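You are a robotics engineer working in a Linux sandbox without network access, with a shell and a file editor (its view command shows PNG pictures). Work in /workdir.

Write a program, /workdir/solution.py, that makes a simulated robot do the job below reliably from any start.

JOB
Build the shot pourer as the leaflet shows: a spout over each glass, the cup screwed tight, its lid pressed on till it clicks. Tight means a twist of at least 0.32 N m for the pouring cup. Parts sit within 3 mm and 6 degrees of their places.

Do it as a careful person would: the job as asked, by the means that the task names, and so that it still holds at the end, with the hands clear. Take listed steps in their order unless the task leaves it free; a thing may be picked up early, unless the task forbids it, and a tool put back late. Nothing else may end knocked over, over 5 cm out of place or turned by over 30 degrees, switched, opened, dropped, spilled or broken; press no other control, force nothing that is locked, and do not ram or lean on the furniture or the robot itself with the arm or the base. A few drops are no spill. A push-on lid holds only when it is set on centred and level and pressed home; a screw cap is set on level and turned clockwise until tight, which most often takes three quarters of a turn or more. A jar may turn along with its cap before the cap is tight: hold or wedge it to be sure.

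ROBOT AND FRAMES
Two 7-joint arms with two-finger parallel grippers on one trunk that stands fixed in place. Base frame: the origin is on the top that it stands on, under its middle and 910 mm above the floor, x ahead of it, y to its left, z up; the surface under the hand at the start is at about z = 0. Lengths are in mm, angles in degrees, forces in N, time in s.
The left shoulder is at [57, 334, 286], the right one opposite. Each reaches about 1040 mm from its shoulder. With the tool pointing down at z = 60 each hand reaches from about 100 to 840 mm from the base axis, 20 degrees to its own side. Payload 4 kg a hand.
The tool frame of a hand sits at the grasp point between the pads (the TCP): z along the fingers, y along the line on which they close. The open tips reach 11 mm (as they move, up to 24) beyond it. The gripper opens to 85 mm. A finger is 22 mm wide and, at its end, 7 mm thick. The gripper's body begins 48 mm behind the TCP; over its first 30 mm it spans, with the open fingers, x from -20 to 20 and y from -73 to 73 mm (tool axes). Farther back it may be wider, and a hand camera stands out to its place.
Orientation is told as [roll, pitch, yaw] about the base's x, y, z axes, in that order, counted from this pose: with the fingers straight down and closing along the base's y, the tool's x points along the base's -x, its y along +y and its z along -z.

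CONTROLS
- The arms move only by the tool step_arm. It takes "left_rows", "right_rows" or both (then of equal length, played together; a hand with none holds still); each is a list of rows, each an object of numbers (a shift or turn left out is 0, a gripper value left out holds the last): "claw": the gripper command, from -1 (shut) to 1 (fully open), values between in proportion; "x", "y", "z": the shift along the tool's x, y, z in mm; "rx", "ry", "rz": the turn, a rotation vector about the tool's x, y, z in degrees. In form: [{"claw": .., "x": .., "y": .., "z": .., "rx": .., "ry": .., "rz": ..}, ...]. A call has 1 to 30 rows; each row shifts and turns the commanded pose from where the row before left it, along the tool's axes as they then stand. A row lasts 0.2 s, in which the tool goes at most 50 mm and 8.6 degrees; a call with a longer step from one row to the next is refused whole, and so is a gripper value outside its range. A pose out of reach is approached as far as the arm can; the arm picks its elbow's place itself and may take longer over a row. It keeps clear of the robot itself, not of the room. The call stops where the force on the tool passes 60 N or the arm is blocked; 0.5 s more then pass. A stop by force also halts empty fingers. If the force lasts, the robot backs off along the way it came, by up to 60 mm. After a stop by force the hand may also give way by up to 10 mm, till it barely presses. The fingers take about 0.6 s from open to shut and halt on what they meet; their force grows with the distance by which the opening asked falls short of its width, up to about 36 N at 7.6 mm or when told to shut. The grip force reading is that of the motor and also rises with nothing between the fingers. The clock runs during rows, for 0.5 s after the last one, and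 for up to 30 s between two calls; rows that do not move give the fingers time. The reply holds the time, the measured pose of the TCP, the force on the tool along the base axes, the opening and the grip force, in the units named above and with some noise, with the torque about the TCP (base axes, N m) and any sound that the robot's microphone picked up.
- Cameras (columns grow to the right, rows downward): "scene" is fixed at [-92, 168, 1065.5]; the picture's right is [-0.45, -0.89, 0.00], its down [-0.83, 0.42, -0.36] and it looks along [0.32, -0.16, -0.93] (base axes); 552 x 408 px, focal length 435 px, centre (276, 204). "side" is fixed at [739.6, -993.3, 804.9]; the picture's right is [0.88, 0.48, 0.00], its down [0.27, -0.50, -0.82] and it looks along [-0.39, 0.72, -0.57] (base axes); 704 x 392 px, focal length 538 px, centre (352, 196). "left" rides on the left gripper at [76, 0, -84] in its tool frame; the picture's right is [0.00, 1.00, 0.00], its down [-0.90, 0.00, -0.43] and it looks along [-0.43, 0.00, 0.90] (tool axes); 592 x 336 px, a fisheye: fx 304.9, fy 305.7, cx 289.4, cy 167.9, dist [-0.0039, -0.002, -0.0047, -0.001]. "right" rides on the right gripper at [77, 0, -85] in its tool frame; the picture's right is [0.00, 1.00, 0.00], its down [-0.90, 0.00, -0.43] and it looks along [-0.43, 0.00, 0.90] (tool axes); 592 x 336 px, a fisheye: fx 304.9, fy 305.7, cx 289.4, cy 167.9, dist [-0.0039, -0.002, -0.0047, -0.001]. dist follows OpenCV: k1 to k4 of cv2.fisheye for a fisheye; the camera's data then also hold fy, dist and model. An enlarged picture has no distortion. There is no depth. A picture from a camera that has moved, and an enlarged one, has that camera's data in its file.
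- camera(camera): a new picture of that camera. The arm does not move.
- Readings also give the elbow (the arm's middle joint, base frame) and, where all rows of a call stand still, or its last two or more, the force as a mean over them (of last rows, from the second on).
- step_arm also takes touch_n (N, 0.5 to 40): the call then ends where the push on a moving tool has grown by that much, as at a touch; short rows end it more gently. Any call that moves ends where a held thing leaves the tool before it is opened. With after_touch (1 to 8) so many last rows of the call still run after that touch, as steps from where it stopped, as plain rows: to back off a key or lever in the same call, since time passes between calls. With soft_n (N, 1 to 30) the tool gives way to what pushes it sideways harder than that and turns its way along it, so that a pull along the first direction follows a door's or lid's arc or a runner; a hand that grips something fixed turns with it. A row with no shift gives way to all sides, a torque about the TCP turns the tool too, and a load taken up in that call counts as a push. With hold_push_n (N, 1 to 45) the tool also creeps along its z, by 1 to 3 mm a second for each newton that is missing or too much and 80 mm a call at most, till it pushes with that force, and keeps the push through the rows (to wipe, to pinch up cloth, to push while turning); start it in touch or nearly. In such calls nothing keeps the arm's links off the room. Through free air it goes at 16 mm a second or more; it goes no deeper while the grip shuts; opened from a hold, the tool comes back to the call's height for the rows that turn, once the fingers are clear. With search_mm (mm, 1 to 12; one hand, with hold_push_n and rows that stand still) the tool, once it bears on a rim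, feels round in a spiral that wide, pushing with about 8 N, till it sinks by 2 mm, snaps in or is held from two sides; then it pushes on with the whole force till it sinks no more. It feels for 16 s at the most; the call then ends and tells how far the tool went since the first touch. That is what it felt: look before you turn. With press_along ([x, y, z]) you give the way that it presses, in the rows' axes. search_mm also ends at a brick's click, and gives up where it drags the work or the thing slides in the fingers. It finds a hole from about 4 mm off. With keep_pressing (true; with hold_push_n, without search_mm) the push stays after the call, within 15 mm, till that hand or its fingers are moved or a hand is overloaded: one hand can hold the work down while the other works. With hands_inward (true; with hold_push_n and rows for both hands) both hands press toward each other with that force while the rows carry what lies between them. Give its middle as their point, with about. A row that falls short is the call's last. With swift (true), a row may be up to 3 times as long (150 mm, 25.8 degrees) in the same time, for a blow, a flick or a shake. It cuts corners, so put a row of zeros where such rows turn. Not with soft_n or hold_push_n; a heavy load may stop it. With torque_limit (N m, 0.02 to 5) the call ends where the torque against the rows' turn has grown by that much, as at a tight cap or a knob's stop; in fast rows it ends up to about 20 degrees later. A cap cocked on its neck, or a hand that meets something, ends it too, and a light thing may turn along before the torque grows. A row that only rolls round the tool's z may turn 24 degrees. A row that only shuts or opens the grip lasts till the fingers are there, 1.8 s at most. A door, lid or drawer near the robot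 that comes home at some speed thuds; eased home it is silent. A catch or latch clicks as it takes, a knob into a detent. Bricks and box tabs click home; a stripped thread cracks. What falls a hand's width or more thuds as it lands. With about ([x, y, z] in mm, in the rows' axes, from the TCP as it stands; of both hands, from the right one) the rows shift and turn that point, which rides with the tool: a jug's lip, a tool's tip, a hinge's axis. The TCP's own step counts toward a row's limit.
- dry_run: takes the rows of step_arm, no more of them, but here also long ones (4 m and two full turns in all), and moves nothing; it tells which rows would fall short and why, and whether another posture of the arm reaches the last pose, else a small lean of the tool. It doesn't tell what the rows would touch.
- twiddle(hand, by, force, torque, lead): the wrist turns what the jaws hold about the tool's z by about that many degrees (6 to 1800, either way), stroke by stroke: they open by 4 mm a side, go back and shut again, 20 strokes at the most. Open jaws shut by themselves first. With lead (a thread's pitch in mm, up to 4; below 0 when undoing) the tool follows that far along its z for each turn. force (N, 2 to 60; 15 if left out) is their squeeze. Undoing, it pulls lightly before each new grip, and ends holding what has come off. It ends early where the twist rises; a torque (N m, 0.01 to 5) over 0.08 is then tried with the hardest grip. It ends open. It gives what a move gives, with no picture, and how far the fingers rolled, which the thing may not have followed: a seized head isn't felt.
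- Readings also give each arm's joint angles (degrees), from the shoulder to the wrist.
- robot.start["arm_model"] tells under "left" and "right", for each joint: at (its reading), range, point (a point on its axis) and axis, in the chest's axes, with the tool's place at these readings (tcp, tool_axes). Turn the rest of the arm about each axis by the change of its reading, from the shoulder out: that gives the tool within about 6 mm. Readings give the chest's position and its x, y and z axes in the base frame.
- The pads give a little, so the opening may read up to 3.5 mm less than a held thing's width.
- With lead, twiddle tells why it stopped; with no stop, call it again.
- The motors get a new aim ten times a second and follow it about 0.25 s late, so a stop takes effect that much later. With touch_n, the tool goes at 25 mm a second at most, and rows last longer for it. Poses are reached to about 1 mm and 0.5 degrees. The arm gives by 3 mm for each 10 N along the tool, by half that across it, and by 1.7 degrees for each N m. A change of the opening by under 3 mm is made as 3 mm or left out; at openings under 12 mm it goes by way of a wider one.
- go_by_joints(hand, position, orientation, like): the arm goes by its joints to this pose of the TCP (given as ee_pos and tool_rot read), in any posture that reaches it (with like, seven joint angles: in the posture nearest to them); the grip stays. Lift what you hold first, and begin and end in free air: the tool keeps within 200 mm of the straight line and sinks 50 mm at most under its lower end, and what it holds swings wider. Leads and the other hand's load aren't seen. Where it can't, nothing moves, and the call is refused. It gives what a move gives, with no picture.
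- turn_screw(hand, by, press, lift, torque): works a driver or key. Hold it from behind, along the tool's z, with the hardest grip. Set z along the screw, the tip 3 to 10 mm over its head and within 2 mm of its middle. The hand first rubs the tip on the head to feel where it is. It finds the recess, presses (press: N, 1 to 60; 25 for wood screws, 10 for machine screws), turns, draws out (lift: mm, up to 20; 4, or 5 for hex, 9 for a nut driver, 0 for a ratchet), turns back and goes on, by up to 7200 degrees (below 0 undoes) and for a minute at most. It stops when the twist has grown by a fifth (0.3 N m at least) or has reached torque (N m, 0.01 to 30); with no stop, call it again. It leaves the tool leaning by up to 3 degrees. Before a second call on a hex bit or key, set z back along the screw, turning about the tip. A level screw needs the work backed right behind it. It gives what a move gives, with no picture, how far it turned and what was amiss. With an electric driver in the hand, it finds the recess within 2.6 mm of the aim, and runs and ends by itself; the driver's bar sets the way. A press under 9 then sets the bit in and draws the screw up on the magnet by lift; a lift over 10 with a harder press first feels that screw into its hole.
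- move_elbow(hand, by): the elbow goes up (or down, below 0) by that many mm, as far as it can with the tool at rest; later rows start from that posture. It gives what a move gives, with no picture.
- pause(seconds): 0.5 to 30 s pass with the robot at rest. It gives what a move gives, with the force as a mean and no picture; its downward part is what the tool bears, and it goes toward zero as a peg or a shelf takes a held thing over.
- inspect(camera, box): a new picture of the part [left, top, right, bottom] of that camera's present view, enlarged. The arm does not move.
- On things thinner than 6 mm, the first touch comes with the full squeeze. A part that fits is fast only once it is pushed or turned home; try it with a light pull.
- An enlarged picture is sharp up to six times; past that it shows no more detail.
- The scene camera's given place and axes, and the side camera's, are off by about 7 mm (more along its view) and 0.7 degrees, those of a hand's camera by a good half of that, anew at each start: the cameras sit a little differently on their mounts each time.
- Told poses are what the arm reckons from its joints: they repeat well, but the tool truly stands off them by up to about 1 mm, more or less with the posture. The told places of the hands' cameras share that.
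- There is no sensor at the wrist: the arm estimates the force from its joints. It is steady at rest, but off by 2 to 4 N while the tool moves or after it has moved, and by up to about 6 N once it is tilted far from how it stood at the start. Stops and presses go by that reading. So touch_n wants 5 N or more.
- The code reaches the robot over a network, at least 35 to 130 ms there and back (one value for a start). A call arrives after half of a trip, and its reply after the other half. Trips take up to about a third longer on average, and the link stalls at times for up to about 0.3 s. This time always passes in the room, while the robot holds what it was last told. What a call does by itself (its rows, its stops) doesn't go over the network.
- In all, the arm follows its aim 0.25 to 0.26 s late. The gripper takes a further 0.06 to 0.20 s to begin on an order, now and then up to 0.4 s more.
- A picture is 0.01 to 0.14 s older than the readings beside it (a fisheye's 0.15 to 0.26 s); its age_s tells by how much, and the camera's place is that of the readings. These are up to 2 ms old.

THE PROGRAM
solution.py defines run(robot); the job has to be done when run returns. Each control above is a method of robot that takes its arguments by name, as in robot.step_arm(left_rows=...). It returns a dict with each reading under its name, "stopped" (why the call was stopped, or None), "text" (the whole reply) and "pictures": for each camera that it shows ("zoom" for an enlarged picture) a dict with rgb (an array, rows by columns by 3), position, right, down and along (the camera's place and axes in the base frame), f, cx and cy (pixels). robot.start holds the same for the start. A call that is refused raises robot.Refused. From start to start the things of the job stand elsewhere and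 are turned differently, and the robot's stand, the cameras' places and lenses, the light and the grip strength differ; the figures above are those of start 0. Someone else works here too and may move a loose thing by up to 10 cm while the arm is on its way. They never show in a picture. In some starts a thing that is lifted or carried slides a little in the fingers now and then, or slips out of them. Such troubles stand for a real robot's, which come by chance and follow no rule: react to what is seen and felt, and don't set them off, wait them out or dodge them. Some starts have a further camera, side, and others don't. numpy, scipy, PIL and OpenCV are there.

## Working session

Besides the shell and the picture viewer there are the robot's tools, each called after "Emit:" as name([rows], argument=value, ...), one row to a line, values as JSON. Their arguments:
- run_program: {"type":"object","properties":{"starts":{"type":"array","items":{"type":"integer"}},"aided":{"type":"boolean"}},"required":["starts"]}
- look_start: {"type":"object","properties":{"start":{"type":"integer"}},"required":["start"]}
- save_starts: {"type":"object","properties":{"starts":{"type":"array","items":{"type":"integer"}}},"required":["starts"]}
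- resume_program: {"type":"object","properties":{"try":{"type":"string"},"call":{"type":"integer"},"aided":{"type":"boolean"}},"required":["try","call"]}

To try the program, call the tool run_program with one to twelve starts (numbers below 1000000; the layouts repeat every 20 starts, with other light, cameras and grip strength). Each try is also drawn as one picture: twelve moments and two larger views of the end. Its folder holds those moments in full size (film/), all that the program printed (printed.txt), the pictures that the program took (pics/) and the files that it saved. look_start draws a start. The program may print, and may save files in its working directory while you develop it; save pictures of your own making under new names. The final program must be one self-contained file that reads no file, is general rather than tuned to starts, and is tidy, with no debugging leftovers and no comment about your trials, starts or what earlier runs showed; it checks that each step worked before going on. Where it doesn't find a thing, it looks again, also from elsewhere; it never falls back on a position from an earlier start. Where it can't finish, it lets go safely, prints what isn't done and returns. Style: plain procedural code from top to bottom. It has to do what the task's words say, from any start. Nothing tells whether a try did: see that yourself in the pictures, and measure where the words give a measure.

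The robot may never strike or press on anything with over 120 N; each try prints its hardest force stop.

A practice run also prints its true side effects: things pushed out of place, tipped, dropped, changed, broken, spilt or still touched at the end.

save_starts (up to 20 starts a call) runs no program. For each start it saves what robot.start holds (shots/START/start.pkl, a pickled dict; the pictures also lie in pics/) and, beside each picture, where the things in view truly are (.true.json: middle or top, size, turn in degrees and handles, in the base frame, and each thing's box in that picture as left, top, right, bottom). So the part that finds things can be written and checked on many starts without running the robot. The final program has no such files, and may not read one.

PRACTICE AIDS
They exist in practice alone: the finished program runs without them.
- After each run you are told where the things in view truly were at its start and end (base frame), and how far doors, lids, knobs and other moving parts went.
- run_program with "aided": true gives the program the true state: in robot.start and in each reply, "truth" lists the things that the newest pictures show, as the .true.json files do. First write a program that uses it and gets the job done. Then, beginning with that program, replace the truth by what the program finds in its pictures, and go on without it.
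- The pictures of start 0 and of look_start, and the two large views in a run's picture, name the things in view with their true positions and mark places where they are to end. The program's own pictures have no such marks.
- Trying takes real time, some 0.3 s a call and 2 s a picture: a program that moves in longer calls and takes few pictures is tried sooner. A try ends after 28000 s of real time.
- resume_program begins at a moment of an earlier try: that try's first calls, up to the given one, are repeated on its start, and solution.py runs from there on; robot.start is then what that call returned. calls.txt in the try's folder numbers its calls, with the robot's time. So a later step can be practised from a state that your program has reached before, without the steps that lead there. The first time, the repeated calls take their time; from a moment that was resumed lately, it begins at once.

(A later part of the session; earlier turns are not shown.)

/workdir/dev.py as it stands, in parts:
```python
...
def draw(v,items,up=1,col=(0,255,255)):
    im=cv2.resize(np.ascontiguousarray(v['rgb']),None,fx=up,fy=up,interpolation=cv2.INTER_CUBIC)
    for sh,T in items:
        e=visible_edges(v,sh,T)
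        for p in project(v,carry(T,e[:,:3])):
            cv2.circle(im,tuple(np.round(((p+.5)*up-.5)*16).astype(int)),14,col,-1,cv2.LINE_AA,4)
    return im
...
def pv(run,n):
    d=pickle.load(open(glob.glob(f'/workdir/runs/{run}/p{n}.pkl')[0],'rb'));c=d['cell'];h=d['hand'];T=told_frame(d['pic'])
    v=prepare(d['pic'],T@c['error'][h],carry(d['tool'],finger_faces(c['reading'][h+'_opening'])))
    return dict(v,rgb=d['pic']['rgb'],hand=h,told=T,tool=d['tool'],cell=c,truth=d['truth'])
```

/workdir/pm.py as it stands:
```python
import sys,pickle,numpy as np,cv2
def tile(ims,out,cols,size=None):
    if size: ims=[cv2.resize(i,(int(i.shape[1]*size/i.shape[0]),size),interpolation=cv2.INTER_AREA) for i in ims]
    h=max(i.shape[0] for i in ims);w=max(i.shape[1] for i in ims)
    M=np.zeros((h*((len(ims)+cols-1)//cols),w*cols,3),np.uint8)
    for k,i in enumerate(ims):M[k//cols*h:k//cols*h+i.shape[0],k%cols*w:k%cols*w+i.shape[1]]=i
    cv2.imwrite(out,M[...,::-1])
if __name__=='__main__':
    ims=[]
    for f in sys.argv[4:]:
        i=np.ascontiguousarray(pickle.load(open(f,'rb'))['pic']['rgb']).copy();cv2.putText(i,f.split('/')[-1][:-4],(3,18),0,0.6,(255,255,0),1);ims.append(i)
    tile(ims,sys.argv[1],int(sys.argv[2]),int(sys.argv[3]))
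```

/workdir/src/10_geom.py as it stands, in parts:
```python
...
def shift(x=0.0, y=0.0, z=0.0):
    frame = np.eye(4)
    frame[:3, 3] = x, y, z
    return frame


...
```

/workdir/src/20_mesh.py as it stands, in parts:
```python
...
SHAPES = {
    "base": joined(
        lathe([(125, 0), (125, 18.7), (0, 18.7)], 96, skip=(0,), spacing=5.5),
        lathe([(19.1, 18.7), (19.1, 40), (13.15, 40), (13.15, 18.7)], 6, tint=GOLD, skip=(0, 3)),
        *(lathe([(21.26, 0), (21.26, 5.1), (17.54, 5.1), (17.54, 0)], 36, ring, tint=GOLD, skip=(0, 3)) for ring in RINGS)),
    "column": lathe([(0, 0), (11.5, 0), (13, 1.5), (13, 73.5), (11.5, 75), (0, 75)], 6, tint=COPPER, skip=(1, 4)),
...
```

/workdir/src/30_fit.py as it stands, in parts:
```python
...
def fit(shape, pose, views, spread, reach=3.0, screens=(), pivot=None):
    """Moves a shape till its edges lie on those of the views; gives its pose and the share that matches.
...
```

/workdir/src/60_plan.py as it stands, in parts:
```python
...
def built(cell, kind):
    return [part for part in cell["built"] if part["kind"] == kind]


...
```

Emit:
resume_program(try="011_start5", call=279, aided=false)

```text
start 5: the program ran to its end; ended at 610 s after 216 calls; force stops 0; side effects: sp spout6 is still touched; picture: runs/016_start5/film.png
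truly, at the start (base frame, mm): marble base middle [339.0, 20.0, 29.0], turned -90.0 degrees; walnut column middle [440.0, 457.0, 47.0], turned -70.0 degrees; brass hub middle [304.0, 395.0, 35.0], turned -90.0 degrees; shot glass middle [179.0, 284.0, 37.0], turned -67.0 degrees; copper spout middle [177.0, -207.0, 19.0], turned 76.0 degrees; shot glass middle [96.0, 22.0, 28.0], turned -174.0 degrees; copper spout middle [260.0, -166.0, 19.0], turned -176.0 degrees; shot glass middle [370.0, 216.0, 37.0], turned -78.0 degrees; copper spout middle [155.0, -344.0, 16.0], turned -142.0 degrees; shot glass middle [452.0, 210.0, 37.0], turned 159.0 degrees; copper spout middle [177.0, -26.0, 19.0], turned 65.0 degrees; shot glass middle [499.0, 327.0, 37.0], turned -53.0 degrees; copper spout middle [312.0, -247.0, 19.0], turned 162.0 degrees; shot glass middle [397.0, 294.0, 37.0], turned 77.0 degrees; copper spout middle [456.0, -163.0, 19.0], turned 35.0 degrees; pouring cup middle [535.0, -313.0, 57.0], turned -95.0 degrees
truly, at the end (base frame, mm): marble base middle [339.0, 20.0, 29.0], turned -90.0 degrees; walnut column middle [339.0, 20.0, 66.0], turned -90.0 degrees; brass hub middle [340.0, 20.0, 113.0], turned -89.0 degrees; shot glass middle [254.0, 69.0, 57.0], turned 53.0 degrees; copper spout middle [177.0, -208.0, 19.0], turned 76.0 degrees; shot glass middle [338.0, 118.0, 57.0], turned -114.0 degrees; copper spout middle [260.0, -166.0, 19.0], turned -176.0 degrees; shot glass middle [424.0, -29.0, 57.0], turned -138.0 degrees; copper spout middle [155.0, -344.0, 16.0], turned -142.0 degrees; shot glass middle [424.0, 70.0, 57.0], turned -67.0 degrees; copper spout middle [177.0, -26.0, 19.0], turned 65.0 degrees; shot glass middle [255.0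, -30.0, 57.0], turned -174.0 degrees; copper spout middle [312.0, -247.0, 19.0], turned 162.0 degrees; shot glass middle [339.0, -78.0, 57.0], turned 120.0 degrees; copper spout middle [282.0, 52.0, 149.0], turned 150.0 degrees; pouring cup middle [535.0, -313.0, 57.0], turned -95.0 degrees
```

```bash
cd /workdir; grep -E 'TRY|ERR' runs/016_start5/trace.txt | cut -c1-250
```

```text
353 p2 TRY 0 2.4 1 [42. 31.] [ 3.4  4.2 -2.5] [-1.2 -1.8 -0.8] [3.1, 1.4, 3.2] [-0.4 -0.5 -2.4] [0.2, -1.4, 2.7] STOP [ 0.7 -0.6  8.7]
364 p4 TRY 1 3.1 -1 [42. 31.] [ 3.4  3.4 -2.9] [-1.4 -1.7 -2.9] [3.2, -0.5, 1.1] [-0.4 -0.7 -4.3] [0.5, -0.9, 1.1] ok [-0.1  0.2  3. ]
374 p6 TRY 2 3.8 1 [42. 30.] [ 3.3  3.7 -3.8] [ 0.  -1.1 -2.6] [2.2, -2.6, 4.4] [-1.1  0.1 -3.9] [1.4, -1.0, 4.7] STOP [-1.6  0.5  8.4]
385 p8 TRY 3 4.5 -1 [43. 31.] [ 4.2  3.5 -4.5] [-0.  -1.2 -2.8] [3.2, -0.4, 1.6] [ 1.7 -1.3 -2. ] [2.3, -4.3, 6.7] STOP [ 2.4 -0.3  9. ]
396 p10 TRY 4 5.2 1 [44. 31.] [ 3.7  3.8 -5.1] [-0.2 -1.7 -4.1] [4.6, -1.2, 2.0] [ 0.1  0.4 -3.9] [4.2, -2.5, 7.0] STOP [ 0.1 -0.2  8.8]
406 p12 TRY 5 5.9 -1 [43. 31.] [ 4.4  3.9 -4.7] [ 1.6 -1.  -3.7] [5.7, -8.4, 7.6] [-1.6 -1.4 -3.1] [0.0, -3.4, 11.1] STOP [-0.6  1.1  9.1]
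420 p14 TRY 6 2.4 1 [39. inf] [ 3.3  3.5 -2.3] [-1.5 -2.2 -3. ] [-1.4, -4.4, -0.6] [ 0.7  0.4 -3.3] [-0.7, -0.1, -1.6] ok [-0.5 -0.4  2.1]
430 p16 TRY 7 3.1 1 [39. inf] [ 3.5  2.9 -3. ] [-1.6 -1.2 -3.3] [-1.3, -1.3, 0.7] [-0.1  0.1 -4.8] [-0.1, 1.0, 0.4] ok [-0.4  0.1  2.6]
441 p18 TRY 8 3.8 1 [40. inf] [ 3.7  3.  -3.9] [-1.6 -1.8 -3.6] [-0.8, 0.4, -0.7] [ 0.4 -0.4 -4.3] [1.8, -0.2, -0.5] ok [-0.2 -0.1  1.3]
452 p20 TRY 9 4.5 1 [40. inf] [ 3.7  3.4 -4.9] [-1.2 -1.6 -4. ] [-0.8, -2.0, 1.1] [ 0.   0.4 -5.8] [-0.7, 0.1, -0.4] ok [-0.4  0.1  2.4]
462 p22 TRY 10 5.2 1 [40. inf] [ 3.4  2.9 -5. ] [ 0.1 -0.9 -4. ] [-1.5, 0.3, 2.2] [ 2.1 -0.3 -3.6] [-0.2, 3.9, 5.1] ok [ 0.2 -1.2  0.9]
473 p24 TRY 11 5.9 1 [40. inf] [ 3.9  3.8 -5.3] [ 0.6 -0.5 -4.3] [-2.4, 1.6, 4.2] [ 1.3 -0.1 -3.8] [-1.5, 1.3, 9.0] STOP [0.3 1.2 8.5]
485 p26 TRY 12 2.4 1 [67. 35.] [ 3.6  3.5 -2. ] [-1.3 -1.9 -2.8] [0.5, -0.2, -0.2] [-0.5 -0.1 -4.2] [0.1, -0.7, 1.0] ok [ 0.2 -0.1  2.3]
496 p28 TRY 13 3.1 -1 [67. 36.] [ 3.3  3.9 -3.1] [-1.2 -2.  -2.7] [1.6, 1.1, 1.0] [ 0.4 -0.2 -4.1] [0.2, -1.9, -3.3] ok [-0.2  0.7  1.7]
506 p30 TRY 14 3.8 1 [67. 36.] [ 3.2  3.9 -3.4] [-1.3 -2.2 -3. ] [1.7, -1.4, 1.4] [-0.5 -0.3 -5.9] [0.8, -0.4, -1.1] ok [ 0.6 -0.1  2.1]
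517 p32 TRY 15 4.5 -1 [65. 36.] [ 3.8  2.6 -4.2] [-0.5 -0.6 -3.7] [4.5, 0.4, 2.0] [-0.7 -0.4 -6.5] [-0.9, -1.1, 0.4] ok [0.3 0.1 3. ]
528 p34 TRY 16 5.2 1 [65. 35.] [ 4.4  3.4 -5.2] [-0.4 -1.2 -3.5] [2.3, 0.2, 4.7] [ 0.5  0.4 -4.1] [0.2, 0.9, 5.9] STOP [ 0.2 -0.4  8.7]
540 p36 TRY 17 5.9 -1 [65. 35.] [ 3.7  3.5 -6.2] [-0.1 -1.1 -4.8] [5.6, 1.3, 3.2] [-1.4 -0.4 -8. ] [1.9, -1.5, -1.4] ok [-0.7 -0.1  2.3]
554 p38 TRY 18 2.4 -1 [36. 38.] [ 3.7  3.3 -2.5] [-1.8 -1.4 -3. ] [-1.9, -0.5, 0.9] [ 0.2  0.  -2.8] [2.5, -0.8, 0.3] ok [ 0.3 -0.1  1.9]
565 p40 TRY 19 3.1 1 [36. 38.] [ 3.5  3.  -3.4] [-1.5 -1.5 -2.7] [-1.2, -1.7, -1.6] [-0.3  0.5 -4. ] [0.1, 1.3, -1.3] ok [0.1 0.1 2.4]
576 p42 TRY 20 3.8 -1 [36. 38.] [ 3.9  3.4 -3.8] [-1.3 -1.3 -3.4] [-0.6, -1.4, 1.4] [-0.3 -0.4 -5.2] [-0.4, -0.8, 1.8] ok [ 0.2 -0.1  2.5]
587 p44 TRY 21 4.5 1 [36. 38.] [ 3.6  3.  -4.8] [-0.6 -1.9 -3.6] [-1.9, -0.5, 0.9] [-0.1  0.6 -6.2] [-1.1, -1.4, 0.9] ok [ 0.6 -0.4  2.4]
598 p46 TRY 22 5.2 -1 [35. 38.] [ 3.3  2.9 -4.7] [-0.  -0.3 -4.4] [-3.5, -0.4, 2.1] [-1.  -0.1 -8.1] [0.3, -1.2, -0.1] ok [ 0.1 -0.5  2.3]
608 p48 TRY 23 5.9 1 [35. 38.] [ 4.2  3.  -4.9] [ 0.5 -2.7 -5. ] [-6.7, 2.6, 4.1] [ 1.6 -0.6 -3.9] [-5.3, 1.7, 8.9] ok [ 1.2 -0.8  1.4]
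```

```bash
cd /workdir; grep -h ' cal ' runs/0{08,09,10,11}*/trace.txt | cut -c1-170; grep -E 'SEATED (column|hub|glass)| in . ' runs/011*/trace.txt | grep -v 'p1[0-9][0-9]\|p[89][0-9]' | cut -d: -f2 | cut -c1-100 | head -50
```

```text
50 p8 cal 8 [ 3.3942e+02  2.0300e+01  1.5900e+00  3.0220e+01  9.5000e-01 -3.9000e-01
50 p8 cal 8 [339.4   20.31   1.47  30.19   0.94  -0.43 -12.73   0.03  -0.05   0.16   0.67  -3.36  -5.17   0.26   0.44   0.01] 0.43
49 p8 cal 8 [340.22  19.72   0.46  29.65   0.57  -0.96  -5.63   0.1   -0.2    0.32   3.1    4.94   2.77  -0.26  -0.41   0.24] 0.63
49 p8 cal 8 [339.38  20.31   1.53  30.28   0.75  -0.25 -12.85   0.05  -0.01   0.08   0.39  -3.16  -5.35   0.32   0.48  -0.06] 0.42
48 p8 cal 8 [340.14  19.75   0.17  29.68   0.47  -1.13  -5.3    0.09  -0.17   0.29   2.86   5.95   2.9   -0.08  -0.39   0.21] 0.5
48 p8 cal 8 [339.33  20.64  -0.22  30.07  -2.66  -0.84   7.91  -0.11  -0.39   0.02   4.94   1.74   2.83   0.37  -0.06   0.13] 0.63
45 p8 cal 8 [339.39  20.29   1.55  30.2    0.92  -0.2  -12.85   0.05  -0.04   0.16   1.54  -2.95  -5.28   0.33   0.28   0.08] 0.5
44 p8 cal 8 [340.27  19.75   0.37  29.64   0.47  -1.13  -5.53   0.1   -0.19   0.32   2.91   5.43   2.72  -0.16  -0.38   0.25] 0.62
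45 p8 cal 8 [339.37  20.57  -0.09  30.08  -2.54  -0.9    7.8   -0.12  -0.41   0.02   4.21   1.85   2.68   0.38   0.06   0.15] 0.66
99 p22  in 0 [ 0.7 -0.2  0.2] left [-0.48  0.49  0.16] 1
103 p24  SEATED column 0.83 [0.1 0.2 0.1] e[0.8 0.4 1.2] t0/0
133 p30  in 0 [ 0.3 -0.8  0.2] left [0.21 0.17 0.81] 0
136 p32  SEATED hub 0.74 [ 0.2 -0.9  0.4] e[-0.2  0.5  1.7] t0/0
167 p38  in 0 [0.5 2.8 0.2] left [ 0.1   0.5  -2.77] 0
170 p40  SEATED glass 0.7 [0.4 2.  0.5] e[0.1 0.1 1.5] t1/0
198 p46  in 0 [1.4 2.8 0.2] left [ 1.39  0.25 -2.81] 1
203 p48  SEATED glass 0.77 [0.6 2.  0.3] e[0.4 0.8 1.7] t0/0
235 p54  in 0 [0.1 2.8 0.2] left [-0.08  0.02 -2.77] 1
238 p56  SEATED glass 0.8 [0.5 2.8 0.3] e[0.1 0.6 2.2] t0/0
265 p62  in 0 [0.2 2.3 0.3] left [-0.08  0.18 -2.33] 0
270 p64  SEATED glass 0.8 [0.5 2.4 0.2] e[0.1 0.3 2.4] t0/0
296 p70  in 0 [0.6 2.  0.4] left [-0.61  0.08 -2.01] 1
299 p72  SEATED glass 0.78 [0.3 2.2 0.4] e[0.8 0.9 2.2] t0/0
334 p78  in 0 [0.6 2.2 0.2] right [ 0.65 -0.12 -2.21] 0
901 p200  in 1 [1.2 8.  0.2] left [-1.57 -1.17 -7.89] 0
929 p203  in 2 [3.9 4.8 0.6] left [-4.48 -1.04 -4.19] 0
940 p206  in 3 [0.6 9.5 0.6] left [-1.98 -0.29 -9.26] 0
967 p209  in 4 [1.1 4.6 0.2] left [-1.78  0.23 -4.36] 0
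1045 p224  in 0 [0.8 4.4 3.2] left [ 0.47  0.52 -4.39] 0
1052 p227  in 1 [0.6 9.  0.5] left [ 0.07 -0.56 -9.  ] 0
1078 p230  in 2 [3.3 2.  1.6] left [ 2.89  1.47 -2.13] 0
1084 p233  in 3 [0.7 7.  0.3] left [-0.1  -0.7  -6.98] 0
1110 p236  in 4 [1.4 5.7 0.4] left [-0.79  1.19 -5.71] 0
1189 p251  in 0 [4.2 4.1 1. ] left [-4.26  0.83 -4.02] 0
1196 p254  in 1 [1.3 7.5 0.9] left [-0.13 -1.26 -7.46] 0
1224 p257  in 2 [4.2 4.  1.8] left [ 4.29 -0.12 -3.88] 0
1235 p260  in 3 [1.2 8.9 0.5] left [-0.29 -1.05 -8.91] 0
1261 p263  in 4 [1.4 5.9 4.9] left [ 0.53  1.37 -5.87] 0
100 p22  in 0 [ 0.7 17.4  0.1] left [  0.17  -0.51 -17.38] 1
107 p25  in 1 [ 0.9 16.7  0.6] left [ -0.76  -0.31 -16.68] 1
117 p28  in 2 [ 1.3 -0.3  0.4] left [-1.29 -0.34  0.3 ] 1
120 p30  SEATED column 0.9 [0.4 0.2 0.4] e[ 0.4 -0.9 -0.8] t0/0
152 p36  in 0 [ 0.5 -0.2  0.3] left [-0.05 -0.53  0.19] 1
155 p38  SEATED hub 0.77 [ 0.2 -0.6  0.2] e[-0.7 -0.5 -0.1] t0/0
187 p44  in 0 [0.9 2.  0.3] left [-0.4  -0.75 -2.  ] 0
190 p46  SEATED glass 0.8 [0.4 2.2 0.5] e[ 0.2 -0.   0.1] t0/0
219 p52  in 0 [0.4 2.2 0.6] left [ 0.34  0.15 -2.25] 1
222 p54  SEATED glass 0.8 [0.4 2.  0.8] e[-0.2 -0.  -0. ] t1/0
252 p60  in 0 [0.3 1.9 0.6] left [-0.15 -0.23 -1.94] 0
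256 p62  SEATED glass 0.81 [0.4 1.8 0.7] e[ 0.4 -0.3 -0.1] t1/0
285 p68  in 0 [0.8 1.8 0.5] left [ 0.34 -0.65 -1.83] 1
289 p70  SEATED glass 0.8 [1.1 2.  0.7] e[ 0.4 -0.9  0.3] t1/0
324 p76  in 0 [0.8 2.7 0.2] right [-0.56  0.58 -2.71] 1
329 p78  SEATED glass 0.83 [1.  2.8 0.2] e[ 1.7 -0.5  1.2] t0/0
95 p22  in 0 [0.1 0.7 0.2] left [ 0.1  -0.02 -0.67] 0
98 p24  SEATED column 0.89 [0.3 0.1 0.1] e[-0.3  0.4 -0.7] t0/0
124 p30  in 0 [ 0.1 -0.5  0.3] left [-0.07 -0.11  0.48] 0
128 p32  SEATED hub 0.79 [ 0.3 -0.9  0.2] e[ 0.4  0.6 -0.5] t0/0
156 p38  in 0 [0.3 1.9 0.5] left [-0.25 -0.22 -1.9 ] 0
```

```bash
cd /workdir && cat > t8.py <<'E'
from dev import *
ims=[]
for n,kind in ((147,'hub'),(149,'hub'),(150,'cup'),(155,'cup'),(156,'lid'),(157,'cup'),(158,'lid'),(154,'lid')):
    v=pv('011_start5',n);c=v['cell']
    if kind=='lid':T=v['tool']@c['held']['pose'] if c['held'] else built(c,'cup')[0]['pose']@shift(z=88)
    elif n==150:T=built(c,'hub')[0]['pose']@shift(z=40.2)
    else:T=built(c,kind)[0]['pose']
    T,s=fit(SHAPES[kind],T,[v],(2,2,2,2,2,3),2.5);print(n,kind,round(s,2),T[:3,3],T[:2,2]*57)
    ims+=[draw(v,[(SHAPES[kind],T)])]
tile(ims,'v/a.png',4,450)
E
python t8.py
```

```text
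147 hub 0.43 [338.89  20.47  87.59] [-0.06 -0.17]
149 hub 0.3 [340.07  20.76  87.02] [0.6  0.03]
150 cup 0.67 [340.19  21.07 127.95] [-0.04  0.24]
155 cup 0.55 [339.46  21.46 128.34] [-0.19 -0.02]
156 lid 0.76 [336.46  21.9  219.34] [ 1.45 -0.11]
157 cup 0.35 [339.73  21.54 128.08] [0.2  0.21]
158 lid 0.81 [339.74  21.7  217.01] [-0.21  0.13]
154 lid 0.76 [309.34  14.48 245.97] [1.71 0.44]
```

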